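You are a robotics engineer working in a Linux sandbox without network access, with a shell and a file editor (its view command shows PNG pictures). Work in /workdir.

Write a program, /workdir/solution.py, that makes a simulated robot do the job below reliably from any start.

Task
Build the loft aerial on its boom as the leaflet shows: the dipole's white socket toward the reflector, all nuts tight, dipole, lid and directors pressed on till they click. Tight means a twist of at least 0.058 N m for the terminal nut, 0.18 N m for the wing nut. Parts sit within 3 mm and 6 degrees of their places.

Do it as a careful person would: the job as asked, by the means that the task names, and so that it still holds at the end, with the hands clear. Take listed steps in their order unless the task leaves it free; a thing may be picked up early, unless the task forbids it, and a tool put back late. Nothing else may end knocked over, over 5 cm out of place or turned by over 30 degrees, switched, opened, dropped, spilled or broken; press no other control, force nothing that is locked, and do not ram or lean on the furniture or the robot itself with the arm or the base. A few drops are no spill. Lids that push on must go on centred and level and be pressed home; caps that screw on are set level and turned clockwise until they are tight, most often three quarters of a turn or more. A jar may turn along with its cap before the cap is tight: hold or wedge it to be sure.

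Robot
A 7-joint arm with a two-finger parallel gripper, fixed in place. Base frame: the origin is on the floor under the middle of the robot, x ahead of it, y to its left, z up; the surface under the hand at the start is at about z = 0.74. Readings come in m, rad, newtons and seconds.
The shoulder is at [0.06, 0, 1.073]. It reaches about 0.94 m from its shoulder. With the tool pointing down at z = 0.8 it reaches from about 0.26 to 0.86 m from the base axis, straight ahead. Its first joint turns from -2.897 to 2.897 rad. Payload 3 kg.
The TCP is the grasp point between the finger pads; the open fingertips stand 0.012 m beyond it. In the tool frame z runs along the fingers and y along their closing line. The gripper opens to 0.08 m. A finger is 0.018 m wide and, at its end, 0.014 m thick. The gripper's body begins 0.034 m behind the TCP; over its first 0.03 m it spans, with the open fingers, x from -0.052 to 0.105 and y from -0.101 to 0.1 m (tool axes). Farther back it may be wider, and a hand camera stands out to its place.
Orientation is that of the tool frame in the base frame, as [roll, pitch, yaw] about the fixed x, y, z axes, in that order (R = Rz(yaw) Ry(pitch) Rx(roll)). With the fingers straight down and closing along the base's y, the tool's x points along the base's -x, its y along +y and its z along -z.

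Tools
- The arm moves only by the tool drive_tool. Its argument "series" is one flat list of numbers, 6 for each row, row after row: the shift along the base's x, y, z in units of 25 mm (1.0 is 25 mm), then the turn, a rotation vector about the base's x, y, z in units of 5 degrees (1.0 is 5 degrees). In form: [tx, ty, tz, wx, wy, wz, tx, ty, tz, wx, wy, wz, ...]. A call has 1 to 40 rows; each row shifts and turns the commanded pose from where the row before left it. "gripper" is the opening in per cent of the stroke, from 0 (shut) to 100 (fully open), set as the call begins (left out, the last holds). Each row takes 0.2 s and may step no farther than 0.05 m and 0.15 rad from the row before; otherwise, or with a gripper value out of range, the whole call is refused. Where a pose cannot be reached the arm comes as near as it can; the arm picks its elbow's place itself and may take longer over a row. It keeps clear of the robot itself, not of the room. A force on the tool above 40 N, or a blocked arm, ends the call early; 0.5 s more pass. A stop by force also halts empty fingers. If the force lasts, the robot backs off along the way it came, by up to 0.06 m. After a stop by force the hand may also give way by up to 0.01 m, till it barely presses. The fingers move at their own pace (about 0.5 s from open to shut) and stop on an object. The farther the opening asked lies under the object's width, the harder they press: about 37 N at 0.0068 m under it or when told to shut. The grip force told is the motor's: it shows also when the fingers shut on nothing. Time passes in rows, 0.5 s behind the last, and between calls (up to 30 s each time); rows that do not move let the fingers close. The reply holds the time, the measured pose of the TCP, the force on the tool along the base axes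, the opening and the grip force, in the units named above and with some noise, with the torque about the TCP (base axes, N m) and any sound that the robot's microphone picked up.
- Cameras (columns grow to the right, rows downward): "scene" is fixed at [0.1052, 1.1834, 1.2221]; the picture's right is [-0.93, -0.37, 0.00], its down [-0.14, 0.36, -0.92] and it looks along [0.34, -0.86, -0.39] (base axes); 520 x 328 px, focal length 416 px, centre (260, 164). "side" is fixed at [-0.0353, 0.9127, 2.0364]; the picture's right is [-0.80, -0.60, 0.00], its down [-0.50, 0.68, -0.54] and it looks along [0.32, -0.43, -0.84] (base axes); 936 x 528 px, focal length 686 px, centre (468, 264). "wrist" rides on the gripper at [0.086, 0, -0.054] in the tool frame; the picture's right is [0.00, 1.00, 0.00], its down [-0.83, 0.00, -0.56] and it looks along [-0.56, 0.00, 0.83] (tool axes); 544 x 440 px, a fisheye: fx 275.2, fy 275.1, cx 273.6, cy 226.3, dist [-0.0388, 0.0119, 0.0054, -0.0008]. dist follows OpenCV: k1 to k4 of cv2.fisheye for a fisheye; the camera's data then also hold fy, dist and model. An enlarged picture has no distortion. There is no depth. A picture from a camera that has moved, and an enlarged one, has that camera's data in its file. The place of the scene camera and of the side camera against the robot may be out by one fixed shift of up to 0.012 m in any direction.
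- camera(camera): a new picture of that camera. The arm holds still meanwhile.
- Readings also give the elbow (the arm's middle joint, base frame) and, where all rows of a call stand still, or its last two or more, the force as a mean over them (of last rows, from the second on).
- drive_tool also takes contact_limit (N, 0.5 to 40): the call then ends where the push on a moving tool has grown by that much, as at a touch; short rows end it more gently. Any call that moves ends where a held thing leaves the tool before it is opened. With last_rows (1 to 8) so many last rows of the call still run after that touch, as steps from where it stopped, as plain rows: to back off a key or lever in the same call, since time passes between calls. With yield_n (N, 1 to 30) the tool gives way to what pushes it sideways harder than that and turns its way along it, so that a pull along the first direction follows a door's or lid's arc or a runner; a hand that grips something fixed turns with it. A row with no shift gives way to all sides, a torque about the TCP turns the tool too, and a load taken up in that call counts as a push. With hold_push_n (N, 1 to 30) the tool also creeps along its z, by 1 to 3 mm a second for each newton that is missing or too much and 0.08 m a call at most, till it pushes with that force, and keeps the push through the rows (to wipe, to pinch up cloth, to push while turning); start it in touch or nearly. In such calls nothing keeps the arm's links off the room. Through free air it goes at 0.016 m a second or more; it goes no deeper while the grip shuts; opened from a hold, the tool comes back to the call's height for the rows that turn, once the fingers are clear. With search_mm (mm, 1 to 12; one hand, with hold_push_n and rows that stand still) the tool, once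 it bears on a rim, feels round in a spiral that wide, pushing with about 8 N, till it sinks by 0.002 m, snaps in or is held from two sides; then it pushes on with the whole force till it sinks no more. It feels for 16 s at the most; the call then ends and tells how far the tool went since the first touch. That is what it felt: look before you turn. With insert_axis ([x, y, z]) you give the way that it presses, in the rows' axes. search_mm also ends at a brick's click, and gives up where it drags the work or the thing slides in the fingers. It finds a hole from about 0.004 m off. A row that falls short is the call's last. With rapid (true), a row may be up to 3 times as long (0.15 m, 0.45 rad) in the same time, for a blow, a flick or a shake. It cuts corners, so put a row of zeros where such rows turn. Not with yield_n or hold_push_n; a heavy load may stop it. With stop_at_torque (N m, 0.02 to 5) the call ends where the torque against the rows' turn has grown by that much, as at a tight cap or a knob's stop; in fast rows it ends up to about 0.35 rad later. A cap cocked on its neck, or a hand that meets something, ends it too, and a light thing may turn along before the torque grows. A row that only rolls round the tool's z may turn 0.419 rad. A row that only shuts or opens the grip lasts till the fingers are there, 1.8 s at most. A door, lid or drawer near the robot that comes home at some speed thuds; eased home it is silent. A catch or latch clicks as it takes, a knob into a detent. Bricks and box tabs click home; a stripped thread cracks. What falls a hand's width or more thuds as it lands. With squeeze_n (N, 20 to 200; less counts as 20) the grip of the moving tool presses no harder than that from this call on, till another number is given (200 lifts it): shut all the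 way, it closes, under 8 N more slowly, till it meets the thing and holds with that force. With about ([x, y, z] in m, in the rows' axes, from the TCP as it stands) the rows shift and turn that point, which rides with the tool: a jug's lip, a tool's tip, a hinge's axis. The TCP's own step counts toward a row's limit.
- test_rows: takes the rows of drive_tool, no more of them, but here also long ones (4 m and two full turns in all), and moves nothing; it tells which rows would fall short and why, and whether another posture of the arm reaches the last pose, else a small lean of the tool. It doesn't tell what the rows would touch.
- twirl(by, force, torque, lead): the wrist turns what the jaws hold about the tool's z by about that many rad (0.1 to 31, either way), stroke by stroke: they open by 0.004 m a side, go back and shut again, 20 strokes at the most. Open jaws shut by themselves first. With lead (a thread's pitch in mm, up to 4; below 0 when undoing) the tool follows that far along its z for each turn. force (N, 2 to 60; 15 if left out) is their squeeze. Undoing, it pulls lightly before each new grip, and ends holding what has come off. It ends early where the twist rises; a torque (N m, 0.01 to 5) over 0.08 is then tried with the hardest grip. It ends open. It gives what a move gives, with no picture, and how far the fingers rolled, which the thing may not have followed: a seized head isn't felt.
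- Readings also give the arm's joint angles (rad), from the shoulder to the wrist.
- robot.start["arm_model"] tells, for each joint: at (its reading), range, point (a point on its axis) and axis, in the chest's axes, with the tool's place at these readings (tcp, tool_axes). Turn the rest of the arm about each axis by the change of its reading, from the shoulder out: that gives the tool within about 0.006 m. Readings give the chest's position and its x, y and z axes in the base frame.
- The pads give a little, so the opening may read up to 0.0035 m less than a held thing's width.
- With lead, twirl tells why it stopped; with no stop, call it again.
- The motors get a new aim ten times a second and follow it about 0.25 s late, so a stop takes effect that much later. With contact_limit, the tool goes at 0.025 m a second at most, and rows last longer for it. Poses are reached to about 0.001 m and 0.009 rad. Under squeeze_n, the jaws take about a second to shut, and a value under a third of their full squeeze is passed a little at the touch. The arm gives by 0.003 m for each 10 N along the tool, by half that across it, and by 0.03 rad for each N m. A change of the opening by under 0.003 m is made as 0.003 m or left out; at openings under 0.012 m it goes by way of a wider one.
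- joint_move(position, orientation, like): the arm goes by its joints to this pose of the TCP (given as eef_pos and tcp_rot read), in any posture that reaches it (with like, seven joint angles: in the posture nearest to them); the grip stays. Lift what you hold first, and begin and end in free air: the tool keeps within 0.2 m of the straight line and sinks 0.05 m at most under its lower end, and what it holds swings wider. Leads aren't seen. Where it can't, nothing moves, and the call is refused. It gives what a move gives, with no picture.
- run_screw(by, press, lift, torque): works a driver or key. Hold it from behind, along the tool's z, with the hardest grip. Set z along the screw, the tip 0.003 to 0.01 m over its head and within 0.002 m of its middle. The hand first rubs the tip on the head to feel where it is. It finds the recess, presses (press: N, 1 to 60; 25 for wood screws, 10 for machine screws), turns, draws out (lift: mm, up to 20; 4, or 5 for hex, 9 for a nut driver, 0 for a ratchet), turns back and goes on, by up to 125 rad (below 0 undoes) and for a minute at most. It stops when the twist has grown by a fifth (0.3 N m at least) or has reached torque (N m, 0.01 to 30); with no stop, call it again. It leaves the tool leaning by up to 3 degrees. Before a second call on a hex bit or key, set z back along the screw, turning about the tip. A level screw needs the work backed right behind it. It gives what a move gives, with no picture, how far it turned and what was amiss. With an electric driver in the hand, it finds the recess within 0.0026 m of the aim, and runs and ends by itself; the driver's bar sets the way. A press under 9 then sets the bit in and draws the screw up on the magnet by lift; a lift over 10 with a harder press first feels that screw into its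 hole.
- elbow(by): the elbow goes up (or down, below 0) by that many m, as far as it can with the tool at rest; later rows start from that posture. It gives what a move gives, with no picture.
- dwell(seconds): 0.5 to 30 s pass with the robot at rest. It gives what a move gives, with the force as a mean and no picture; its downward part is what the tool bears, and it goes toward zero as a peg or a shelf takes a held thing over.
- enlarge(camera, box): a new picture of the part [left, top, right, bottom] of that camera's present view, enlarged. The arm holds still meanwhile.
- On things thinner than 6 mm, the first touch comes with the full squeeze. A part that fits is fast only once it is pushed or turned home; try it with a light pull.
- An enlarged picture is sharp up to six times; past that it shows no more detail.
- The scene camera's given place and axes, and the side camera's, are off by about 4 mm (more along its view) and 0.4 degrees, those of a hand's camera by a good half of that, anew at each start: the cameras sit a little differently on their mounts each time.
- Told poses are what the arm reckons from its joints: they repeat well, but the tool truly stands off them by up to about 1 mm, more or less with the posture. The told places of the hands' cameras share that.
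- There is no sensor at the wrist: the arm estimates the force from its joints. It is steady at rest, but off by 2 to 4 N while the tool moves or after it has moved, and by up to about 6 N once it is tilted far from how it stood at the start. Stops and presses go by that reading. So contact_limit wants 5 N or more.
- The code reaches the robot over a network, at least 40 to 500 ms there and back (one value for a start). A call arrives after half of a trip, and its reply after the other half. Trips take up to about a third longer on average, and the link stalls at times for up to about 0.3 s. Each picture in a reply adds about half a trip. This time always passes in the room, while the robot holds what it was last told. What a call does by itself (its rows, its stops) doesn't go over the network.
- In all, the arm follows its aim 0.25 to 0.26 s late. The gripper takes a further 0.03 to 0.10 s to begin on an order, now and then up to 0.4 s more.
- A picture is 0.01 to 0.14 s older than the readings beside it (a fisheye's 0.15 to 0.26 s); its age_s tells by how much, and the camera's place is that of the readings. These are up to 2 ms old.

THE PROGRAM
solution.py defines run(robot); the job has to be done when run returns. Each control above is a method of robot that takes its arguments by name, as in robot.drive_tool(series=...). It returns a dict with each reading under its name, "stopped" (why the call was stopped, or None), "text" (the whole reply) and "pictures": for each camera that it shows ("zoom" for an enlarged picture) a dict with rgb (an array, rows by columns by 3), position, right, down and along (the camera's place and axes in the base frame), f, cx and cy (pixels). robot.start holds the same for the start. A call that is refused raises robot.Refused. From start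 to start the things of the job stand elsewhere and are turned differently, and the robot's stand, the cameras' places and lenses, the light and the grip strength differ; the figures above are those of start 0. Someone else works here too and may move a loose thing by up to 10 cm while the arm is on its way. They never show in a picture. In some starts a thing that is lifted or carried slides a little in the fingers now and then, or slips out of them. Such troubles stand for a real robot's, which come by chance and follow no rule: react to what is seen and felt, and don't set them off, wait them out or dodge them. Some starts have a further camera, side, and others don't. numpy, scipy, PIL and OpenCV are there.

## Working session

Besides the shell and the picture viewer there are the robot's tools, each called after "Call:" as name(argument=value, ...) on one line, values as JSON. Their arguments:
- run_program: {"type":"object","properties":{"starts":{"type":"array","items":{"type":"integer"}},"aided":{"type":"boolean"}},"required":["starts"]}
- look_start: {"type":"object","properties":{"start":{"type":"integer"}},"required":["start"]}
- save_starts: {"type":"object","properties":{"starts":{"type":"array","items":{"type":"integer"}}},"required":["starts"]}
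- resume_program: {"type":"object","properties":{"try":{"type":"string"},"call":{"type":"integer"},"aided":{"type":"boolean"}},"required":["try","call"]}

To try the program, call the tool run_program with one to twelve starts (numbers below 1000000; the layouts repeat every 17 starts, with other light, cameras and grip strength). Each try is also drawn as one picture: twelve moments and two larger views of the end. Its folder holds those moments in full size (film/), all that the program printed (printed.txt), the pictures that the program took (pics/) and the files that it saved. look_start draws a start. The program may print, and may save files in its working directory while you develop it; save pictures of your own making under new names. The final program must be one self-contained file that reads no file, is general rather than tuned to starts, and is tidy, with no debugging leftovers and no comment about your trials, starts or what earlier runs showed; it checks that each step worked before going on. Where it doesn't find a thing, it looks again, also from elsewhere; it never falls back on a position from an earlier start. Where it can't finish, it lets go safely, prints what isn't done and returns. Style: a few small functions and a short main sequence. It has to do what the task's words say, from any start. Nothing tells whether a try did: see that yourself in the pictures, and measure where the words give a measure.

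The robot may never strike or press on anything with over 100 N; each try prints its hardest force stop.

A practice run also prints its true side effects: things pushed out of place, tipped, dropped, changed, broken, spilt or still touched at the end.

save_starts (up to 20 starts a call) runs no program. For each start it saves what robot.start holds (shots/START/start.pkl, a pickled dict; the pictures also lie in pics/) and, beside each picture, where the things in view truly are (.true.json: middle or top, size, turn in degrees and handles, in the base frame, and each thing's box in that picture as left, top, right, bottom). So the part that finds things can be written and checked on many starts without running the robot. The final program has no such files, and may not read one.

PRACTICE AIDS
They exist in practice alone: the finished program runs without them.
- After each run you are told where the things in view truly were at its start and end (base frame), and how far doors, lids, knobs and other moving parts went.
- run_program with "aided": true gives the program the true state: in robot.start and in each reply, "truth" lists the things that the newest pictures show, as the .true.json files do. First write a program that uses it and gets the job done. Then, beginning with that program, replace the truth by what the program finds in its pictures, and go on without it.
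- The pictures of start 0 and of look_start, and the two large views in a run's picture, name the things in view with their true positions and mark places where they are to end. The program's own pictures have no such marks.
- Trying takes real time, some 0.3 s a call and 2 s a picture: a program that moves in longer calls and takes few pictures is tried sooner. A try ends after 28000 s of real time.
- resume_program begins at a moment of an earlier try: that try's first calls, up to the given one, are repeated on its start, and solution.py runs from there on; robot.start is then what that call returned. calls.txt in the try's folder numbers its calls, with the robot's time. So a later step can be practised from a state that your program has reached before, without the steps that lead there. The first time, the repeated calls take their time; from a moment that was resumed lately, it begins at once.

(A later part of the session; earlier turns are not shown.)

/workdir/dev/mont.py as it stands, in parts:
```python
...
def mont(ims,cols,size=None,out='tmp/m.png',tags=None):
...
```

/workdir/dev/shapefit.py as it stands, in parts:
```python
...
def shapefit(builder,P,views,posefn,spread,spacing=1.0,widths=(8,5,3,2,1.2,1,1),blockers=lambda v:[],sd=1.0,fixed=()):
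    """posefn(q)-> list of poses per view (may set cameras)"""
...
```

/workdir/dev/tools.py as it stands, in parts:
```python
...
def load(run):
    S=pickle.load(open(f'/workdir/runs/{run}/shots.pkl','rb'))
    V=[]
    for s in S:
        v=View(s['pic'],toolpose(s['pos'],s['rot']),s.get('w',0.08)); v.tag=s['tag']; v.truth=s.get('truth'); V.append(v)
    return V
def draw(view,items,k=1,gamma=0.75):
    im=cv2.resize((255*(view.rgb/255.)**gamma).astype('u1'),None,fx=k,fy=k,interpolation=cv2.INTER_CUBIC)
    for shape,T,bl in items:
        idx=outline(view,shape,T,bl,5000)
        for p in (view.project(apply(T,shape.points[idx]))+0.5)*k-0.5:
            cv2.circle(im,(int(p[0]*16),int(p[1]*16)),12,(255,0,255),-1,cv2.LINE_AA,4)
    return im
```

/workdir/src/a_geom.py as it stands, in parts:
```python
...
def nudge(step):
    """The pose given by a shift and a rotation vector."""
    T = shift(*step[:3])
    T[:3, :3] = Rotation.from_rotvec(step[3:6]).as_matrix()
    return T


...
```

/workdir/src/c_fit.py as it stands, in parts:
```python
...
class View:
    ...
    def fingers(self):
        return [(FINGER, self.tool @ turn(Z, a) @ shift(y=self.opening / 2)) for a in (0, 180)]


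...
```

```bash
cd /workdir && cat src/a_geom.py src/b_models.py src/c_fit.py
```

```text
"""Builds the loft aerial on its boom, in the order of the leaflet.

Every part has a small solid model. Parts are found by their colours in pictures of the hand's
camera and measured by fitting the model's edges, on the table and again between the fingers.
Grasps are chosen by testing a model of hand and arm against the models of all that was found.
"""
import itertools

import cv2
import numpy as np
from scipy.spatial import ConvexHull
from scipy.spatial.transform import Rotation

MM = 0.001
X, Y, Z = np.eye(3)


# ---------------------------------------------------------------- poses (4 x 4 matrices)

def shift(x=0.0, y=0.0, z=0.0):
    T = np.eye(4)
    T[:3, 3] = x, y, z
    return T


def turn(axis, degrees):
    T = np.eye(4)
    T[:3, :3] = Rotation.from_rotvec(np.radians(degrees) * np.asarray(axis, float)).as_matrix()
    return T


def nudge(step):
    """The pose given by a shift and a rotation vector."""
    T = shift(*step[:3])
    T[:3, :3] = Rotation.from_rotvec(step[3:6]).as_matrix()
    return T


def inv(T):
    out = np.eye(4)
    out[:3, :3] = T[:3, :3].T
    out[:3, 3] = -T[:3, :3].T @ T[:3, 3]
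    return out


def apply(T, points):
    return np.asarray(points, float) @ T[:3, :3].T + T[:3, 3]


def rotvec(T):
    return Rotation.from_matrix(T[:3, :3]).as_rotvec()


def gap(A, B):
    """Distance (m) and angle (degrees) between two poses."""
    return np.linalg.norm(A[:3, 3] - B[:3, 3]), np.degrees(np.linalg.norm(rotvec(inv(A) @ B)))


def heading(v):
    return np.degrees(np.arctan2(v[1], v[0]))


def wrap(degrees):
    return (degrees + 180) % 360 - 180


def pointing_down(point, yaw, lean=0.0):
    """A tool pose. At yaw 0 the camera is on the -x side; a positive lean lowers the camera."""
    return shift(*point) @ turn(Z, yaw) @ turn(Y, 180 - lean)


# ---------------------------------------------------------------- solid models

def box(x, y, z):
    return np.array(list(itertools.product(x, y, z)), float)


def rod(a, b, radius, end_radius=None, sides=32):
    a, b = np.array(a, float), np.array(b, float)
    u = np.cross(b - a, X if abs((b - a)[0]) < 0.9 * np.linalg.norm(b - a) else Z)
    v = np.cross(b - a, u)
    angles = np.linspace(0, 2 * np.pi, sides, endpoint=False)[:, None]
    ring = np.cos(angles) * u / np.linalg.norm(u) + np.sin(angles) * v / np.linalg.norm(v)
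    return np.vstack([a + radius * ring, b + (end_radius or radius) * ring])


def post(x, y, z, radius, end_radius=None):
    return rod((x, y, z[0]), (x, y, z[1]), radius, end_radius)


class Shape:
    """A union of convex solids, each given as (colour, corner points in mm)."""

    def __init__(self, solids, spacing=1.0):
        self.colours = [colour for colour, _ in solids]
        self.solids = [points * MM for _, points in solids]
        hulls = [ConvexHull(points) for points in self.solids]
        planes = [np.unique(hull.equations.round(7), axis=0) for hull in hulls]
        self.planes = np.vstack(planes)
        self.first_plane = np.cumsum([0] + [len(p) for p in planes[:-1]])
        edges = [self.edge_points(hull, spacing * MM) for hull in hulls]
        self.owner = np.concatenate([np.full(len(e), i) for i, e in enumerate(edges)])
        self.points, self.tangents, self.face_a, self.face_b = np.vstack(edges).transpose(1, 0, 2)
        self.sharp = (self.face_a * self.face_b).sum(1) < 0.85
        self.corners = np.vstack(self.solids)

    @staticmethod
    def edge_points(hull, spacing):
        """Points along a hull's edges, each with its tangent and the normals on both sides."""
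        found, run = [], 0.0
        normals = hull.equations[:, :3]
        for i, neighbours in enumerate(hull.neighbors):
            for k, j in enumerate(neighbours):
                if j > i and normals[i] @ normals[j] < 0.99999:
                    a, b = hull.points[np.delete(hull.simplices[i], k)]
                    length = np.linalg.norm(b - a)
                    run += length / spacing
                    count, run = int(run), run % 1
                    found += [(a + (b - a) * (n + 0.5) / count, (b - a) / length, normals[i], normals[j])
                              for n in range(count)]
        return np.array(found).reshape(-1, 4, 3)

    def hides(self, points, eye, margin=-0.05 * MM):
        """For each point, whether the shape lies between it and the eye."""
        near = (points @ self.planes[:, :3].T + self.planes[:, 3] - margin).astype(np.float32)
        slope = (self.planes[:, :3] @ eye + self.planes[:, 3] - margin).astype(np.float32) - near
        crossing = -near / np.where(slope == 0, 1e-12, slope)
        enter = np.maximum.reduceat(np.where(slope < 0, crossing, 0), self.first_plane, axis=1)
        leave = np.minimum.reduceat(np.where(slope >= 0, crossing, 1), self.first_plane, axis=1)
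        return (np.maximum(enter, 0) < np.minimum(leave, 1)).any(1)


# ---------------------------------------------------------------- the aerial's parts

SIDES = (-1, 1)
DIPOLE_X = 80
DIRECTOR_X = (140, 190, 240, 290, 340, 390, 440)


def boom_shape():
    """Origin at the foot of the stud, x toward the directors."""
    solids = [("metal", box((-60, 456), (-7.5, 7.5), (-15, 0))), ("metal", post(0, 0, (-1, 10), 3))]
    solids += [("black", box(x, (-7.6, 7.6), (-15.1, 0.1))) for x in ((-62, -60), (456, 458))]
    solids += [("metal", post(x, 0, (-1, 4), 2.4)) for x in (DIPOLE_X,) + DIRECTOR_X]
    for x in (40, 364):
        solids += [("brass", box((x - 20, x + 20), (-35, 35), (-81, -78))),
                   ("brass", post(x, 0, (-79, -17), 11))]
    return Shape(solids, 2.0)


def finger_shape():
    """The finger on the +y side, with its pad's face at y = 0."""
    return Shape([("black", box((-8.8, 8.8), (0, 9), (-7, 12))),
                  ("grey", box((-8.8, 8.8), (9, 14), (-7, 12))),
                  ("grey", np.vstack([box((-8.8, 8.8), (9, 14), (-7,)), box((-10, 10), (19, 26), (-25,))]))], 0.7)


def reflector_shape():
    """Origin under the bracket's hole, where it rests on the boom."""
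    solids = [("metal", box((-44, 16), (-10, 10), (0, 2))), ("dark", post(0, 0, (1, 2.1), 4))]
    solids += [("dark", box((-44, 16), (8 * s, 10 * s), (-12, 1))) for s in SIDES]
    solids += [("dark", box((-46, -44), (-120, 120), (37, 45)))]
    solids += [("dark", box((-46, -44), (8 * s, 25 * s), (-44, 44))) for s in SIDES]
    solids += [("metal", box((-46, -18), (12 * s, 120 * s), (-45, -43))) for s in SIDES]
    return Shape(solids, 2.0)


def wing_nut_shape():
    solids = [("brass", post(0, 0, (0, 10), 7))]
    wing = ((6.5, 1), (11, 3), (17, 12), (16, 16.5), (12, 17.5), (6.5, 9.5))
    solids += [("brass", np.array([(s * x, y, z) for x, z in wing for y in (-1.5, 1.5)])) for s in SIDES]
    return Shape(solids, 0.5)


def dipole_shape():
    """Origin where it rests on the boom; the socket points along -x."""
    solids = [("black", box((-24, 24), (-35, 35), (0, 12))), ("black", box((-21.5, 21.5), (-32.5, 32.5), (11, 15))),
              ("white", rod((-23, 0, 8), (-38, 0, 8), 5))]
    solids += [("black", box((-20, 20), (8 * s, 12 * s), (-12, 1))) for s in SIDES]
    solids += [("brass", post(0, 17 * s, (14, 24), 2)) for s in SIDES]
    solids += [("metal", rod((16 * s, -102, 8), (16 * s, 102, 8), 4)) for s in SIDES]
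    arc = [(16 * np.cos(a), 102 + 16 * np.sin(a)) for a in np.linspace(0, np.pi, 5)]
    solids += [("metal", rod((a[0], s * a[1], 8), (b[0], s * b[1], 8), 4, sides=8))
               for s in SIDES for a, b in zip(arc, arc[1:])]
    return Shape(solids, 1.5)


def board_shape():
    solids = [("green", box((-16, 16), (-28, 28), (0, 1.6))), ("black", box((-7, 7), (-4.5, 4.5), (1, 13.5)))]
    return Shape(solids + [("dark", post(0, 17 * s, (1, 1.7), 2.75)) for s in SIDES], 0.8)


def terminal_nut_shape():
    return Shape([("brass", post(0, 0, (0, 5), 5)), ("brass", post(0, 0, (4, 18), 6.8))], 0.5)


def lid_shape():
    return Shape([("grey", box((-24, 24), (-35, 35), (0, 30)))], 1.0)


def director_shape(colour, length):
    """Origin where it rests on the boom; the rod lies along y."""
    solids = [(colour, box((-10, 10), (-11.8, 11.8), (0, 17)))]
    solids += [(colour, box((-10, 10), (7.8 * s, 11.8 * s), (-12, 0))) for s in SIDES]
    return Shape(solids + [("metal", rod((0, -length / 2, 11.2), (0, length / 2, 11.2), 4))], 0.8)


# ---------------------------------------------------------------- fitting models to pictures

class View:
    """An enlarged (undistorted) picture of the hand's camera with the poses that go with it."""

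    def __init__(self, picture, tool, opening):
        self.rgb, self.tool, self.opening = picture["rgb"], tool, opening
        self.f, self.centre = picture["f"], np.array([picture["cx"], picture["cy"]]) - 0.5
        self.camera = self.told = camera_pose(picture)
        self.smooth = cv2.GaussianBlur(self.rgb.astype(np.float32), (0, 0), 0.9)

    def project(self, points):
        q = apply(inv(self.camera), points)
        return self.centre + self.f * q[..., :2] / np.maximum(q[..., 2:], 1e-3)

    def shows(self, pixels, border=3):
        return ((pixels > border) & (pixels < np.array(self.rgb.shape[1::-1]) - 1 - border)).all(-1)

    def fingers(self):
        return [(FINGER, self.tool @ turn(Z, a) @ shift(y=self.opening / 2)) for a in (0, 180)]


def outline(view, shape, T, blockers, limit=500):
    """Indices of the shape's edge points that the view shows."""
    eye = apply(inv(T), view.camera[:3, 3])
    sight = eye - shape.points
    front_a, front_b = (shape.face_a * sight).sum(1) > 0, (shape.face_b * sight).sum(1) > 0
    index = np.flatnonzero((front_a != front_b) | (shape.sharp & front_a))
    index = index[view.shows(view.project(apply(T, shape.points[index])))]
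    index = index[::len(index) // (2 * limit) + 1]
    index = index[~shape.hides(shape.points[index], eye)]
    for other, pose in blockers:
        local = apply(inv(pose) @ T, shape.points[index])
        index = index[~other.hides(local, apply(inv(pose), view.camera[:3, 3]), 0.5 * MM)]
    return index


class Edges:
    """The steps in brightness or colour found across each visible model edge, within a reach."""

    def __init__(self, view, shape, T, blockers, reach):
        self.index = outline(view, shape, T, blockers)
        self.points = shape.points[self.index]
        self.pixels = view.project(apply(T, self.points))
        along = view.project(apply(T, self.points + 0.1 * MM * shape.tangents[self.index])) - self.pixels
        along /= np.linalg.norm(along, axis=1, keepdims=True) + 1e-9
        self.normals = along[:, ::-1] * (1, -1)
        self.offsets = self.strengths = np.zeros((0, 1))
        if len(self.index):
            self.search(view, along, np.arange(-int(reach) - 2, int(reach) + 3))

    def search(self, view, along, steps):
        line = self.pixels[:, None] + steps[:, None] * self.normals[:, None]
        profile = sum(cv2.remap(view.smooth, (line + k * along[:, None]).astype(np.float32), None,
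                                cv2.INTER_LINEAR, borderMode=cv2.BORDER_REPLICATE) for k in (-2, 0, 2)) / 3
        slope = np.linalg.norm(profile[:, 2:] - profile[:, :-2], axis=2)
        before, here, after = slope[:, :-2], slope[:, 1:-1], slope[:, 2:]
        peak = (here > before) & (here >= after)
        self.offsets = steps[2:-2] + peak * 0.5 * (after - before) / (2 * here - before - after + 1e-6)
        contrast = (here / (profile[:, 2:-2].mean(2) + 40)) ** 2
        self.strengths = peak * contrast / (contrast + 0.15 ** 2)

    def misfit(self, view, T):
        return ((view.project(apply(T, self.points)) - self.pixels) * self.normals).sum(1)

    def match(self, misfit, width):
        """The way to the likeliest step from each edge point, and how far to trust it."""
        way = self.offsets - misfit[:, None]
        weight = self.strengths * np.exp(-0.5 * (way / width) ** 2)
        total = weight.sum(1)
        return (weight * way).sum(1) / (total + 1e-9), total / (total + 0.25)


def fit(scene, spread, widths=(8, 4, 2, 1.2)):
    """Finds the parameters for which scene(parameters), a list of (view, shape, pose, blockers),
    lies best on the pictures' edges. Returns them with the share of edge points that found one."""
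    spread = np.asarray(spread, float)
    values = np.zeros(len(spread))
    for width in widths:
        edges = [Edges(*item, 3 * width) for item in scene(values)]

        def misfits(at):
            return [e.misfit(view, T) for e, (view, _, T, _) in zip(edges, scene(at))]

        here = np.concatenate(misfits(values))
        if len(here) < 10:
            return values, 0.0
        slopes = np.column_stack([(np.concatenate(misfits(values + 0.01 * step)) - here) / 0.01
                                  for step in np.diag(spread)])
        for _ in range(6):
            way, trust = np.hstack([e.match(m, width) for e, m in zip(edges, misfits(values))])
            weighted = slopes.T * trust / (3 * width) ** 2
            values = values + spread * np.linalg.solve(weighted @ slopes + np.eye(len(spread)),
                                                       weighted @ way - values / spread)
    misfits(values)
    return values, float(np.mean(trust > 0.4))
```

```bash
cd /workdir && cat src/d_arm.py src/e_find.py dev/tools.py dev/build.sh dev/base.py dev/e4.py
```

```text
# ---------------------------------------------------------------- the arm

class Kinematics:
    """Works on many postures at once; poses are in the base frame."""

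    def __init__(self, start):
        model = start["arm_model"]
        chest = np.array(start["chest position"])
        self.at, self.axes = np.array(model["at"]), np.array(model["axis"])
        self.axes /= np.linalg.norm(self.axes, axis=1, keepdims=True)
        self.low, self.high = np.array(model["range"]).T
        self.points = np.array(model["point"]) + chest
        self.tool = told_pose(start)
        self.cross = np.cross(np.eye(3), self.axes[:, None])

    def forward(self, q):
        """Tool poses, and each joint's axis and a point on it."""
        R, p, axes, points = np.tile(np.eye(3), (len(q), 1, 1)), np.zeros((len(q), 3)), [], []
        for angle, axis, point, K in zip((q - self.at).T[:, :, None, None], self.axes, self.points, self.cross):
            axes.append(R @ axis)
            points.append(R @ point + p)
            R = R @ (np.eye(3) + np.sin(angle) * K + (1 - np.cos(angle)) * (K @ K))
            p = points[-1] - R @ point
        T = np.tile(np.eye(4), (len(q), 1, 1))
        T[:, :3, :3], T[:, :3, 3] = R, p
        return T @ self.tool, np.stack(axes, 1), np.stack(points, 1)

    def solve(self, goals, q, steps, ease=0.0):
        """Moves postures q toward the goals by least joint motion, as the arm itself does; with
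        ease, also toward an upright elbow and the middle of the ranges. Tells which arrived."""
        q = np.array(q, float)
        for step in range(steps + 1):
            T, axes, points = self.forward(q)
            spin = Rotation.from_matrix(goals[:, :3, :3] @ T[:, :3, :3].transpose(0, 2, 1)).as_rotvec()
            error = np.hstack([goals[:, :3, 3] - T[:, :3, 3], 0.3 * spin])
            if step == steps:
                return q, np.linalg.norm(error, axis=1) < 1.5 * MM
            J = np.concatenate([np.cross(axes, T[:, None, :3, 3] - points), 0.3 * axes], 2)
            drift = -ease * (step < steps - 5) * self.strain_slope(q)
            wanted = error - np.einsum("nji,nj->ni", J, drift)
            move = J @ np.linalg.solve(J.transpose(0, 2, 1) @ J + 1e-4 * np.eye(6), wanted[:, :, None])
            move = move[:, :, 0] + drift
            q += move / np.maximum(1, np.abs(move).max(1, keepdims=True) / 0.4)
            q = np.clip(q, self.low + 0.03, self.high - 0.03)

    def strain_slope(self, q):
        spent = (2 * q - self.low - self.high) / (self.high - self.low)
        return 2 * spent ** 7 + q * (0, 0, 0.6, 0, 0.1, 0, 0)

    def postures(self, goals):
        """An easy posture for each goal, and whether it reaches it."""
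        bearing = np.arctan2(goals[:, 1, 3], goals[:, 0, 3] - self.points[0, 0])
        q = np.outer(bearing, np.eye(7)[0]) + (0, 0.3, 0, 2.0, 0, 0.9, 0)
        q[:, 6] = bearing - np.arctan2(-goals[:, 0, 1], goals[:, 1, 1])
        middle = (self.low[6] + self.high[6]) / 2
        q[:, 6] = np.clip((q[:, 6] - middle + np.pi) % (2 * np.pi) - np.pi + middle, self.low[6], self.high[6])
        return self.solve(goals, q, 30, ease=0.3)


def told_pose(reading):
    T = shift(*reading["eef_pos"])
    T[:3, :3] = Rotation.from_euler("xyz", reading["tcp_rot"]).as_matrix()
    return T


def between(A, B, step=0.04, degrees=7.0):
    """Poses on the straight way from A (left out) to B."""
    distance, angle = gap(A, B)
    count = int(max(1, np.ceil(distance / step), np.ceil(angle / degrees)))
    way = np.r_[B[:3, 3] - A[:3, 3], rotvec(B @ inv(A))]
    return [shift(*(A[:3, 3] + k * way[:3])) @ nudge(np.r_[0, 0, 0, k * way[3:]]) @ shift(*-A[:3, 3]) @ A
            for k in np.arange(1, count + 1) / count]


class Arm:
    """The robot's calls in terms of poses."""

    def __init__(self, robot):
        self.robot, self.reading = robot, robot.start
        self.kinematics = Kinematics(robot.start)
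        self.aim = self.tool
        self.lens = robot.start["pictures"]["wrist"]
        self.told_mount = inv(self.tool) @ camera_pose(self.lens)
        self.correction = np.eye(4)

    tool = property(lambda self: told_pose(self.reading))
    joints = property(lambda self: np.array(self.reading["joint angles"]))
    opening = property(lambda self: self.reading["gripper_width"])
    mount = property(lambda self: self.told_mount @ self.correction)

    def call(self, name, **arguments):
        self.reading = getattr(self.robot, name)(**arguments)
        self.aim = self.tool
        return self.reading

    def drive(self, poses, rest=0, **options):
        """Runs rows through the poses, then rows that stand still. True if nothing stopped it."""
        poses = [self.aim] + list(poses)
        rows = [np.r_[(b - a)[:3, 3] / 0.025, np.degrees(rotvec(b @ inv(a))) / 5] for a, b in zip(poses, poses[1:])]
        rows += [np.zeros(6)] * rest
        for first in range(0, len(rows), 40):
            reading = self.call("drive_tool", series=np.ravel(rows[first:first + 40]).tolist(), **options)
            if reading["stopped"] or "out of reach" in reading["text"]:
                return False
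        if gap(self.tool, poses[-1])[0] < 1.5 * MM:
            self.aim = poses[-1]
        return True

    def move(self, *goals, step=0.04, degrees=7.0, **options):
        stops = (self.aim,) + goals
        return self.drive([T for a, b in zip(stops, stops[1:]) for T in between(a, b, step, degrees)], **options)

    def settle(self, goal, within=0.35 * MM):
        """Goes to a nearby pose and trims away what the joints' coarse steps leave over."""
        self.move(goal, step=0.01, rest=1)
        for _ in range(3):
            error = goal[:3, 3] - self.tool[:3, 3]
            if np.linalg.norm(error[:2]) < within and abs(error[2]) < 2 * within:
                break
            self.move(shift(*0.7 * error) @ self.aim, rest=1)
            self.aim = goal

    def grip(self, opening, **options):
        self.drive([], rest=4, gripper=float(np.clip(opening / 0.08 * 100, 0, 100)), **options)

    def swing(self, goal, posture):
        """Goes by the joints, to the posture nearest to the one given."""
        self.call("joint_move", position=goal[:3, 3].tolist(), like=posture.tolist(),
                  orientation=Rotation.from_matrix(goal[:3, :3]).as_euler("xyz").tolist())

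    def picture(self, box):
        zoom = self.robot.enlarge(camera="wrist", box=[int(v) for v in box])["pictures"]["zoom"]
        view = View(zoom, camera_pose(zoom) @ inv(self.told_mount), self.opening)
        view.camera = view.told @ self.correction
        return view

    def look(self, points, margin=0.01):
        """An enlarged picture that takes in the points."""
        q = apply(inv(self.tool @ self.mount), np.atleast_2d(points))
        off_axis = np.hypot(q[:, 0], q[:, 1]) + 1e-9
        angle = np.arctan2(off_axis, q[:, 2])
        radius = self.lens["f"] * angle * np.polyval(np.r_[self.lens["dist"][::-1], 1], angle ** 2)
        pixels = q[:, :2] * (radius / off_axis)[:, None] + (self.lens["cx"], self.lens["cy"])
        low, high = pixels.min(0), pixels.max(0)
        half = np.maximum((high - low) / 2 + margin * self.lens["f"] / np.linalg.norm(q, axis=1).mean(), 40)
        size = np.array(self.lens["rgb"].shape[1::-1])
        middle = np.clip((low + high) / 2, 80, size - 80)
        return self.picture(np.r_[np.maximum(middle - half, 30), np.minimum(middle + half, size - 30)])


def camera_pose(picture):
    T = shift(*picture["position"])
    T[:3, :3] = Rotation.from_matrix(np.column_stack([picture[k] for k in ("right", "down", "along")])).as_matrix()
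    return T


# ---------------------------------------------------------------- finding things

def top_view(view, image, frame, xs, ys):
    """The picture laid onto the plane z = 0 of a frame, on a grid (rows y, columns x)."""
    grid = np.stack(np.meshgrid(xs, ys, [0.0]), -1)[:, :, 0]
    return cv2.remap(image, view.project(apply(frame, grid)).astype(np.float32), None, cv2.INTER_LINEAR)


def spot_boom(view, height):
    """The best place in a wide view for a bright bar of the boom's length: (score, pose)."""
    grey = np.log(view.smooth.min(2) + 10)
    cells = np.arange(-0.6, 0.6, 0.003)
    along = np.r_[[-0.5] * 10, [1.0] * 171, [-0.5] * 10].astype(np.float32) / 171
    best = (0.0, None)
    for yaw in np.arange(0, 180, 1.0):
        frame = shift(*view.camera[:2, 3], height) @ turn(Z, yaw)
        level = top_view(view, grey, frame, cells, cells)
        sides = np.maximum(np.roll(level, 6, 0), np.roll(level, -6, 0))
        ridge = np.clip((level - sides) / 0.5, 0, 1) * (np.minimum(np.roll(level, 8, 0), np.roll(level, -8, 0)) > 0)
        score = cv2.sepFilter2D(ridge, -1, along, np.ones(3, np.float32) / 3, borderType=cv2.BORDER_CONSTANT)
        row, column = np.unravel_index(score.argmax(), score.shape)
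        if score[row, column] > best[0]:
            best = score[row, column], frame @ shift(cells[column], cells[row])
    return best
import sys,pickle,glob,json,time
sys.path.insert(0,'/workdir/dev')
from mont import mont
for _f in sorted(glob.glob('/workdir/src/[a-y]_*.py')): exec(compile(open(_f).read(),_f,'exec'))
np.set_printoptions(precision=4,suppress=True,linewidth=160)
if 'FINGER' not in globals(): FINGER=finger_shape(); BOOM=boom_shape()
def toolpose(p,r):
    T=shift(*p); T[:3,:3]=Rotation.from_euler('xyz',r).as_matrix(); return T
def load(run):
    S=pickle.load(open(f'/workdir/runs/{run}/shots.pkl','rb'))
    V=[]
    for s in S:
        v=View(s['pic'],toolpose(s['pos'],s['rot']),s.get('w',0.08)); v.tag=s['tag']; v.truth=s.get('truth'); V.append(v)
    return V
def draw(view,items,k=1,gamma=0.75):
    im=cv2.resize((255*(view.rgb/255.)**gamma).astype('u1'),None,fx=k,fy=k,interpolation=cv2.INTER_CUBIC)
    for shape,T,bl in items:
        idx=outline(view,shape,T,bl,5000)
        for p in (view.project(apply(T,shape.points[idx]))+0.5)*k-0.5:
            cv2.circle(im,(int(p[0]*16),int(p[1]*16)),12,(255,0,255),-1,cv2.LINE_AA,4)
    return im
#!/bin/bash
# build.sh main.py : joins the sources and a main part into solution.py
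cd /workdir; cat src/[a-y]_*.py "$@" > solution.py; python3 -m py_compile solution.py && wc -l solution.py
import numpy as np, time, pickle, cv2
from scipy.spatial.transform import Rotation as Rot

def down(yaw,tilt=0):
    return Rot.from_euler('z',yaw,degrees=True)*Rot.from_euler('y',-tilt,degrees=True)*Rot.from_euler('y',180,degrees=True)
CAM=np.array([0.086,0,-0.054]); CAMA=np.array([-0.5624,0,0.8269])
class Dev:
    def __init__(s,robot):
        s.robot=robot; s.r=robot.start; s.shots=[]
        s.p,s.R=s.pose()
        s.w=robot.start.get('pictures',{}).get('wrist') or dict(f=275.2,fy=275.1,cx=273.6,cy=226.3,dist=[-0.0388,0.0119,0.0054,-0.0008])
    def pose(s):
        return np.array(s.r['eef_pos']), Rot.from_euler('xyz',s.r['tcp_rot'])
    def show(s,tag=''):
        r=s.r; print(tag,r['time'],r['eef_pos'],np.round(np.degrees(r['tcp_rot']),1),'F',r['contact_force'],'T',r['wrist_torque'],'w',r['gripper_width'],r['grip_force'],'STOP',r['stopped'],[l for l in r['text'].split('\n') if l.split(':')[0] not in ('time','eef_pos','tcp_rot','contact_force','wrist_torque','gripper_width','grip_force','joint angles','elbow','chest position','chest axes',"joints allow a turn about the tool's z of")])
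    def go(s,p,R=None,step=0.04,wstep=0.13,hold=0,**kw):
        p0,R0=s.pose()
        if R is None: R=R0
        d=np.array(p)-p0; w=(R*R0.inv()).as_rotvec()
        n=int(min(40-hold,max(1,np.ceil(np.linalg.norm(d)/step),np.ceil(np.linalg.norm(w)/wstep))))
        row=[float(x) for x in list(d/n/0.025)+list(np.degrees(w)/n/5)]
        s.r=s.robot.drive_tool(series=row*n+[0]*6*hold,**kw)
        return s.r
    def grip(s,g,n=3,**kw):
        s.r=s.robot.drive_tool(series=[0]*6*n,gripper=g,**kw); return s.r
    def pix(s,P):
        p,R=s.pose(); q=R.inv().apply(np.array(P)-p)-CAM
        x=q[1]; y=q@np.array([-0.8269,0,-0.5624]); z=q@CAMA
        r=np.hypot(x,y)+1e-12; t=np.arctan2(r,z); k=s.w['dist']
        td=t*(1+k[0]*t**2+k[1]*t**4+k[2]*t**6+k[3]*t**8)
        return s.w['cx']+s.w['f']*td*x/r, s.w['cy']+s.w['f']*td*y/r, np.linalg.norm(q)
    def zoom(s,P,size,tag=''):
        u,v,d=s.pix(P); h=max(40,size/2/d*275)
        box=[int(max(0,u-h)),int(max(0,v-h)),int(min(544,u+h)),int(min(440,v+h))]
        r=s.robot.enlarge(camera='wrist',box=box)
        s.shots.append(dict(tag=tag,pic=r['pictures']['zoom'],pos=r.get('eef_pos',s.r['eef_pos']),rot=r.get('tcp_rot',s.r['tcp_rot']),truth=r.get('truth')))
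        return r['pictures']['zoom']
    def ext(s,cam,P,size,tag=''):
        c=s.cams[cam]; q=np.array(P)-c['position']; z=q@c['along']
        u=c['cx']+c['f']*(q@c['right'])/z; v=c['cy']+c['f']*(q@c['down'])/z; h=size/2/z*c['f']
        H,W=c['rgb'].shape[:2]
        r=s.robot.enlarge(camera=cam,box=[int(max(0,u-h*W/H)),int(max(0,v-h)),int(min(W,u+h*W/H)),int(min(H,v+h))])
        s.shots.append(dict(tag=tag,pic=r['pictures']['zoom'],pos=s.r['eef_pos'],rot=s.r['tcp_rot']))
    def aim(s,P,dist,yaw,tilt):
        R=down(yaw,tilt); return np.array(P)-R.apply(CAM+CAMA*dist),R
    def save(s):
        pickle.dump(s.shots,open('shots.pkl','wb'))

import pickle
def run(robot):
    arm=Arm(robot); out=[]
    p=robot.start['pictures']['scene']; c=p['position']+p['along']*(0.74-p['position'][2])/p['along'][2]
    for d in (0,30,-25):
        a=heading(c)+d
        G=pointing_down(apply(turn(Z,a),(0.58,0,1.22)),a,-19)
        q,ok=arm.kinematics.postures(G[None]); arm.swing(G,q[0]); arm.drive([],rest=1)
        r=robot.enlarge(camera='wrist',box=[70,30,474,300])
        out.append(dict(pic=r['pictures']['zoom'],pos=arm.reading['eef_pos'],rot=arm.reading['tcp_rot'],tag='over'))
    pickle.dump(out,open('shots.pkl','wb'))
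```

View /workdir/start0/pics/000_side.png

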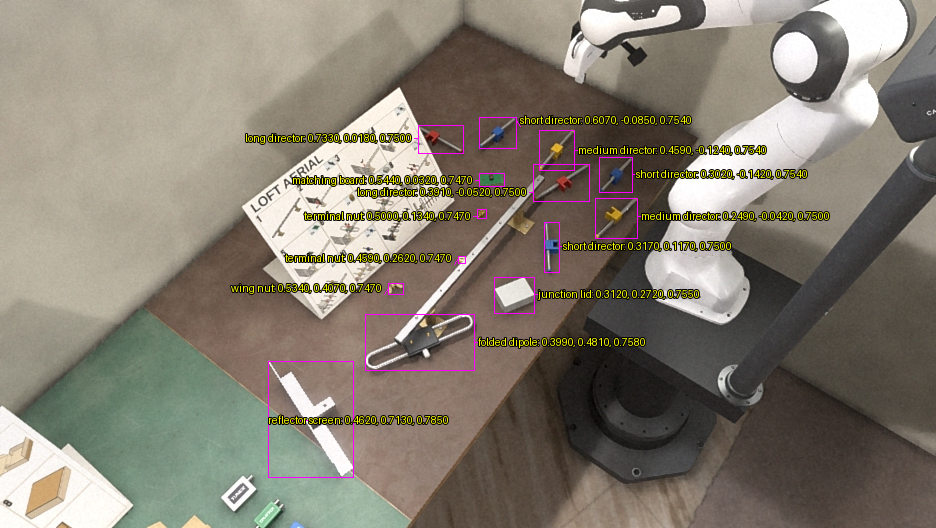

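```bash
cd /workdir && python3 -c "
import json,glob
f=sorted(glob.glob('shots/0/pics/*true.json'))
print(f)
print(json.dumps(json.load(open(f[1])))[:4000])
"; cat dev/mont.py dev/shapefit.py dev/cal2.py dev/e2.py dev/e1.py
```

```text
['shots/0/pics/000_scene.true.json', 'shots/0/pics/000_side.true.json', 'shots/0/pics/000_wrist.true.json']
{"time_s": 0.0, "things": [{"name": "matching board", "centre": [0.544, 0.032, 0.747], "size": [0.032, 0.056, 0.014], "yaw": -45.0, "tilt": 0, "foot_top_z": [0.74, 0.754], "box": [479, 173, 504, 186]}, {"name": "reflector screen", "centre": [0.462, 0.713, 0.785], "size": [0.062, 0.24, 0.09], "yaw": -107.0, "tilt": 0, "foot_top_z": [0.74, 0.83], "box": [268, 361, 353, 477]}, {"name": "long director", "centre": [0.391, -0.052, 0.75], "size": [0.02, 0.17, 0.029], "yaw": -16.0, "tilt": 90, "foot_top_z": [0.74, 0.76], "box": [533, 164, 589, 201]}, {"name": "long director", "centre": [0.733, 0.018, 0.75], "size": [0.02, 0.17, 0.029], "yaw": -90.0, "tilt": 90, "foot_top_z": [0.74, 0.76], "box": [418, 125, 463, 153]}, {"name": "medium director", "centre": [0.249, -0.042, 0.75], "size": [0.02, 0.15, 0.029], "yaw": 173.0, "tilt": 90, "foot_top_z": [0.74, 0.76], "box": [595, 198, 637, 238]}, {"name": "medium director", "centre": [0.459, -0.124, 0.754], "size": [0.02, 0.15, 0.029], "yaw": 1.0, "tilt": 0, "foot_top_z": [0.74, 0.769], "box": [539, 130, 574, 170]}, {"name": "short director", "centre": [0.302, -0.142, 0.754], "size": [0.02, 0.13, 0.029], "yaw": -3.0, "tilt": 0, "foot_top_z": [0.74, 0.769], "box": [599, 157, 632, 192]}, {"name": "short director", "centre": [0.607, -0.085, 0.754], "size": [0.02, 0.13, 0.029], "yaw": -7.0, "tilt": 0, "foot_top_z": [0.74, 0.769], "box": [479, 117, 516, 148]}, {"name": "short director", "centre": [0.317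, 0.117, 0.75], "size": [0.02, 0.13, 0.029], "yaw": 36.0, "tilt": 90, "foot_top_z": [0.74, 0.76], "box": [544, 222, 559, 272]}, {"name": "folded dipole", "centre": [0.399, 0.481, 0.758], "size": [0.062, 0.244, 0.036], "yaw": -28.0, "tilt": 0, "foot_top_z": [0.74, 0.775], "box": [365, 314, 474, 370]}, {"name": "terminal nut", "centre": [0.5, 0.134, 0.747], "size": [0.014, 0.013, 0.018], "yaw": 5.0, "tilt": 90, "foot_top_z": [0.74, 0.753], "box": [477, 209, 486, 218]}, {"name": "terminal nut", "centre": [0.459, 0.262, 0.747], "size": [0.014, 0.013, 0.018], "yaw": 123.0, "tilt": 90, "foot_top_z": [0.74, 0.753], "box": [458, 256, 465, 263]}, {"name": "junction lid", "centre": [0.312, 0.272, 0.755], "size": [0.048, 0.07, 0.03], "yaw": -29.0, "tilt": 0, "foot_top_z": [0.74, 0.77], "box": [494, 277, 534, 313]}, {"name": "wing nut", "centre": [0.534, 0.407, 0.747], "size": [0.034, 0.014, 0.018], "yaw": -113.0, "tilt": 90, "foot_top_z": [0.74, 0.754], "box": [388, 283, 403, 294]}]}
import sys,pickle,cv2,numpy as np
def mont(ims,cols,size=None,out='tmp/m.png',tags=None):
    size=size or 544
    res=[]
    for i,im in enumerate(ims):
        h,w=im.shape[:2]; k=size/max(h,w)
        im=cv2.resize(im,(int(w*k),int(h*k)),interpolation=cv2.INTER_AREA)
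        c=np.zeros((size,size,3),np.uint8); c[:im.shape[0],:im.shape[1]]=im
        if tags: cv2.putText(c,str(tags[i]),(4,16),0,0.5,(255,255,0),1)
        res.append(c)
    while len(res)%cols: res.append(res[0]*0)
    cv2.imwrite('/workdir/'+out,np.vstack([np.hstack(res[j:j+cols]) for j in range(0,len(res),cols)])[...,::-1])
if __name__=='__main__':
    S=pickle.load(open(sys.argv[1]+'/shots.pkl','rb'))
    idx=eval(sys.argv[2]) if len(sys.argv)>2 else range(len(S))
    cols=int(sys.argv[3]) if len(sys.argv)>3 else 3
    size=int(sys.argv[4]) if len(sys.argv)>4 else 544
    mont([S[i]['pic']['rgb'] for i in idx],cols,size,tags=[f"{i} {S[i]['tag']}" for i in idx])
exec(open('/workdir/dev/tools.py').read())
def shapefit(builder,P,views,posefn,spread,spacing=1.0,widths=(8,5,3,2,1.2,1,1),blockers=lambda v:[],sd=1.0,fixed=()):
    """posefn(q)-> list of poses per view (may set cameras)"""
    names=[k for k in P if k not in fixed]; spread=np.r_[[sd]*len(names),spread]; vals=np.zeros(len(spread)); n=len(names)
    def par(x): return {**P,**{k:P[k]+x[i] for i,k in enumerate(names)}}
    for w in widths:
        base=builder(**par(vals)); S=Shape(base,spacing)
        Ts=posefn(vals[n:]); E=[Edges(v,S,T,blockers(v),3*w) for v,T in zip(views,Ts)]
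        def mis(x):
            new=builder(**par(x)); pts=S.points.copy()
            for i,((_,a),(_,b)) in enumerate(zip(base,new)):
                A=np.linalg.lstsq(np.c_[a*MM,np.ones(len(a))],b*MM,rcond=None)[0]; m=S.owner==i
                pts[m]=np.c_[S.points[m],np.ones(m.sum())]@A
            out=[]
            for e,v,T in zip(E,views,posefn(x[n:])):
                e.points=pts[e.index]; out.append(e.misfit(v,T))
            return out
        here=np.concatenate(mis(vals))
        J=np.column_stack([(np.concatenate(mis(vals+0.01*s))-here)/0.01 for s in np.diag(spread)])
        for _ in range(6):
            way,tr=np.hstack([e.match(m,w) for e,m in zip(E,mis(vals))])
            W=J.T*tr/(1.5*w)**2; H=W@J+np.eye(len(spread))
            vals=vals+spread*np.linalg.solve(H,W@way-vals/spread)
    sig=np.sqrt(np.diag(np.linalg.inv(H)))*spread
    print('  '.join(f'{k}={P[k]+vals[i]:.2f}±{sig[i]:.2f}' for i,k in enumerate(names)),'| share',np.mean(tr>0.4).round(2))
    return Shape(builder(**par(vals)),spacing),vals[n:],posefn(vals[n:])
exec(open('/workdir/dev/shapefit.py').read())
V=load('004_start0'); C=nudge(pickle.load(open('tmp/cal_0.pkl','rb'))[4:10])
for v in V: v.camera=v.told@C
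B=shift(0.4194,0.4652,0.8196)@turn(Z,-90)
ims=[]
def do(builder,P,idx,T0,spacing=0.6,bl=[],fixed=(),show=(0,1),widths=(14,8,5,3,2,1.2,1,1),tilt=1e-6):
    vs=[V[i] for i in idx]
    def posefn(p): return [shift(*p[6+3*i:9+3*i])@shift(*p[:3])@T0@nudge(np.r_[0,0,0,inv(T0)[:3,:3]@p[3:6]]) for i in range(len(vs))]
    S,q,Ts=shapefit(builder,P,vs,posefn,[.001,.001,1e-6,tilt,tilt,.02]+[.0002]*3*len(vs),spacing,blockers=lambda v:v.fingers()+bl,fixed=fixed,widths=widths)
    print('   ',q[:6]*1000)
    for i in show: ims.append(draw(vs[i],[(S,Ts[i],bl)]))
TZ=0.7397
def director(hx,hy,top,legi,leg,rz,rr):
    s = [('c', box((-hx, hx), (-hy, hy), (0, top)))]
    s += [('c', box((-hx, hx), (legi * k, hy * k), (-leg, 0))) for k in SIDES]
    return s + [("metal", rod((0, -85, rz), (0, 85, rz), rr))]
P=dict(hx=10,hy=11.8,top=17,legi=7.8,leg=12,rz=11.2,rr=4)
do(director,P,[21,22,23],shift(0.391,-0.052,TZ+0.01)@turn(Z,-16)@turn(Y,90)@shift(z=-0.0025),fixed=('leg',),show=(0,2))
do(director,P,[24,25,26],shift(0.459,-0.124,TZ+0.012)@turn(Z,1),fixed=(),show=(1,))
def nut(r0,z0,r1,z1): return [("brass", post(0, 0, (0, z0+1), r0)), ("brass", post(0, 0, (z0, z1), r1))]
do(nut,dict(r0=5,z0=4,r1=6.8,z1=18),[15,16,17],shift(0.5,0.134,TZ+0.0068)@turn(Z,5)@turn(X,90)@shift(z=-0.009),0.3,show=(2,))
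def wing(r,h,t,x0,z0,x1,z1,x2,z2,x3,z3,x4,z4,x5,z5):
    w=((x0,z0),(x1,z1),(x2,z2),(x3,z3),(x4,z4),(x5,z5))
    return [("brass", post(0, 0, (0, h), r))]+[("brass", np.array([(s * x, y, z) for x, z in w for y in (-t, t)])) for s in SIDES]
P=dict(r=7,h=10,t=1.5,x0=6,z0=0.5,x1=11,z1=3,x2=17,z2=12,x3=16,z3=17.5,x4=11.5,z4=17.5,x5=6,z5=9)
do(wing,P,[10,11,12],shift(0.534,0.407,TZ+0.007)@turn(Z,-113)@turn(X,90)@shift(z=-0.009),0.3,show=(0,1),tilt=0.03)
def lid(hx,hy,h): return [('g',box((-hx,hx),(-hy,hy),(0,h)))]
do(lid,dict(hx=24,hy=35,h=30),[13,14],shift(0.312,0.272,TZ)@turn(Z,-29),show=())
def board(hx,hy,t,cx,cy,ch,hr,hp): return [("green", box((-hx, hx), (-hy, hy), (0, t))), ("black", box((-cx, cx), (-cy, cy), (1, ch)))]+[("dark", post(0, hp * s, (1, t+.1), hr)) for s in SIDES]
do(board,dict(hx=16,hy=28,t=1.6,cx=7,cy=4.5,ch=13.5,hr=2.75,hp=17),[18,19,20],shift(0.544,0.032,TZ)@turn(Z,-45),show=(1,))
def dipole(hx,hy,h,ix,iy,ih,sx,sz,sr,lx,ly,sp,sr2,sh,rx,rz,rr,ry):
    solids = [("black", box((-hx, hx), (-hy, hy), (0, h))), ("black", box((-ix, ix), (-iy, iy), (5, ih))),
              ("white", rod((-20, 0, sz), (-sx, 0, sz), sr))]
    solids += [("black", box((-lx, lx), (8 * s, ly * s), (-12, 1))) for s in SIDES]
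    solids += [("brass", post(0, sp * s, (10, sh), sr2)) for s in SIDES]
    solids += [("metal", rod((rx * s, -ry, rz), (rx * s, ry, rz), rr)) for s in SIDES]
    return solids
P=dict(hx=24,hy=35,h=12,ix=21.5,iy=32.5,ih=15,sx=38,sz=8,sr=5,lx=20,ly=12,sp=17,sr2=2,sh=24,rx=16,rz=8,rr=4,ry=102)
do(dipole,P,[2,3,4,5,6],shift(0.399,0.481,TZ+0.012)@turn(Z,-28)@shift(0.007),bl=[(BOOM,B)],show=(1,2))
def refl(x1,w,t,hr,wi,sd,px,pt,top,fx,fy,ft):
    solids = [("metal", box((px, x1), (-w, w), (0, t))), ("dark", post(0, 0, (1, t+.1), hr))]
    solids += [("dark", box((px, x1), (wi * s, w * s), (sd, 1))) for s in SIDES]
    solids += [("dark", box((px-pt, px), (-120, 120), (37, top)))]
    solids += [("metal", box((px-pt, fx), (fy * s, 120 * s), (-45, ft))) for s in SIDES]
    return solids
P=dict(x1=16,w=10,t=2,hr=4,wi=8,sd=-12,px=-44,pt=2,top=45,fx=-18,fy=12,ft=-43)
do(refl,P,[7,8,9],shift(0.462,0.713,TZ+0.045)@turn(Z,-107)@shift(0.015),show=(0,1,2),widths=(20,14,8,5,3,2,1.2,1))
mont(ims,4,480)
def run(robot):
    t0=time.time()
    d=Dev(robot); d.cams=robot.start['pictures']
    def view(P,size,views,tag,dist=0.2):
        for yaw,tilt in views:
            p,R=d.aim(P,dist,yaw,tilt)
            if p[2]<0.88: p,R=d.aim(P,dist+(0.88-p[2])*1.2,yaw,tilt)
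            d.go(p,R,hold=2); d.zoom(P,size,tag)
    d.go([0.42,0.0,1.0],down(0,0))
    for y in (0.06,0.2,0.34,0.48):
        view([0.423,y,0.81],0.16,[(0,-34),(0,15),(80,0),(-80,0)],'boom')
    d.go([0.45,0.27,1.0],down(0,0))
    for g in (100,50,15,0):
        d.grip(g); d.show('grip')
        p,R=d.pose()
        d.zoom(p+R.apply([0,0,0.0]),0.04+0.0008*g,'fing')
        if g==100:
            d.zoom(p+R.apply([0,0.045,0.0]),0.035,'fing'); d.zoom(p+R.apply([0,-0.045,0.0]),0.035,'fing')
    # touch the table
    for yaw,tilt in ((0,0),(90,-20),(90,-30),(90,-35),(90,-40),(90,-45),(-90,30),(-90,45),(-90,50),(-90,55),(-90,60)):
        P=np.array([0.555,0.25,0.80]) if 0 else np.array([0.42,-0.25,0.80])
        if tilt==0: d.go([0.42,-0.25,1.0],down(0,0))
        if tilt==30: d.go(P+[0,0,0.1],down(0,0)); d.go(P+[0,0,0.1],down(-90,0))
        d.go(P,down(yaw,tilt),hold=2); d.show('above')
        d.go(P-[0,0,0.06],step=0.002,contact_limit=6); d.show(f'touch {yaw} {tilt}')
        d.go(P)
    print(time.time()-t0)
    d.save()
def run(robot):
    d=Dev(robot); d.cams=robot.start['pictures']
    def view(P,size,views,tag,dist=0.2):
        for yaw,tilt in views:
            p,R=d.aim(P,dist,yaw,tilt)
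            if p[2]<0.87: p,R=d.aim(P,dist+(0.87-p[2])*1.2,yaw,tilt)
            d.go(p,R); d.show(tag); d.zoom(P,size,tag)
    # hand from the side
    d.go([0.35,0.45,1.05],down(20,0)); d.ext('scene',[0.35,0.45,1.12],0.25,'hand')
    d.go([0.35,0.45,1.05],down(-70,0)); d.ext('scene',[0.35,0.45,1.12],0.25,'hand')
    d.go([0.35,0.45,1.05],down(0,0))
    view([0.399,0.481,0.758],0.11,[(0,-34),(60,0),(-60,10)],'dipole')
    view([0.44,0.47,0.81],0.14,[(0,-34),(0,10)],'boomend')
    view([0.462,0.713,0.785],0.14,[(0,-34),(70,0),(20,10)],'refl',0.26)
    d.go([0.4,0.5,1.05],down(0,0))
    view([0.534,0.407,0.747],0.05,[(0,-34),(-60,0),(60,0)],'wing')
    view([0.312,0.272,0.755],0.1,[(0,-34),(60,0)],'lid')
    view([0.5,0.134,0.747],0.05,[(0,-34),(60,0),(-60,0)],'nut')
    view([0.544,0.032,0.747],0.07,[(0,-34),(45,0),(-45,0)],'board')
    view([0.391,-0.052,0.75],0.06,[(0,-34),(-16,10),(60,0)],'dir')
    view([0.459,-0.124,0.754],0.06,[(0,-34),(0,15),(-80,10)],'dirup')
    d.save()
```

```bash
cd /workdir && cat > dev/fing0.py <<'E'
exec(open('/workdir/dev/shapefit.py').read())
V=load('005_start0'); C=nudge(pickle.load(open('tmp/cal_0.pkl','rb'))[4:10])
for v in V: v.camera=v.told@C
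ims=[]
for i,w in zip(range(16,22),(80,80,80,40,11.9,0)):
    v=V[i]; v.opening=w/1000; print(v.f,v.rgb.shape)
    ims.append(draw(v,[(s,T,[]) for s,T in v.fingers()],gamma=0.6))
mont(ims,3,544)
E
python3 dev/fing0.py
```

```text
289.9 (544, 544, 3)
1112.9 (544, 544, 3)
1106.4 (544, 544, 3)
489.9 (544, 544, 3)
809.7 (544, 544, 3)
1087.1 (544, 544, 3)
```

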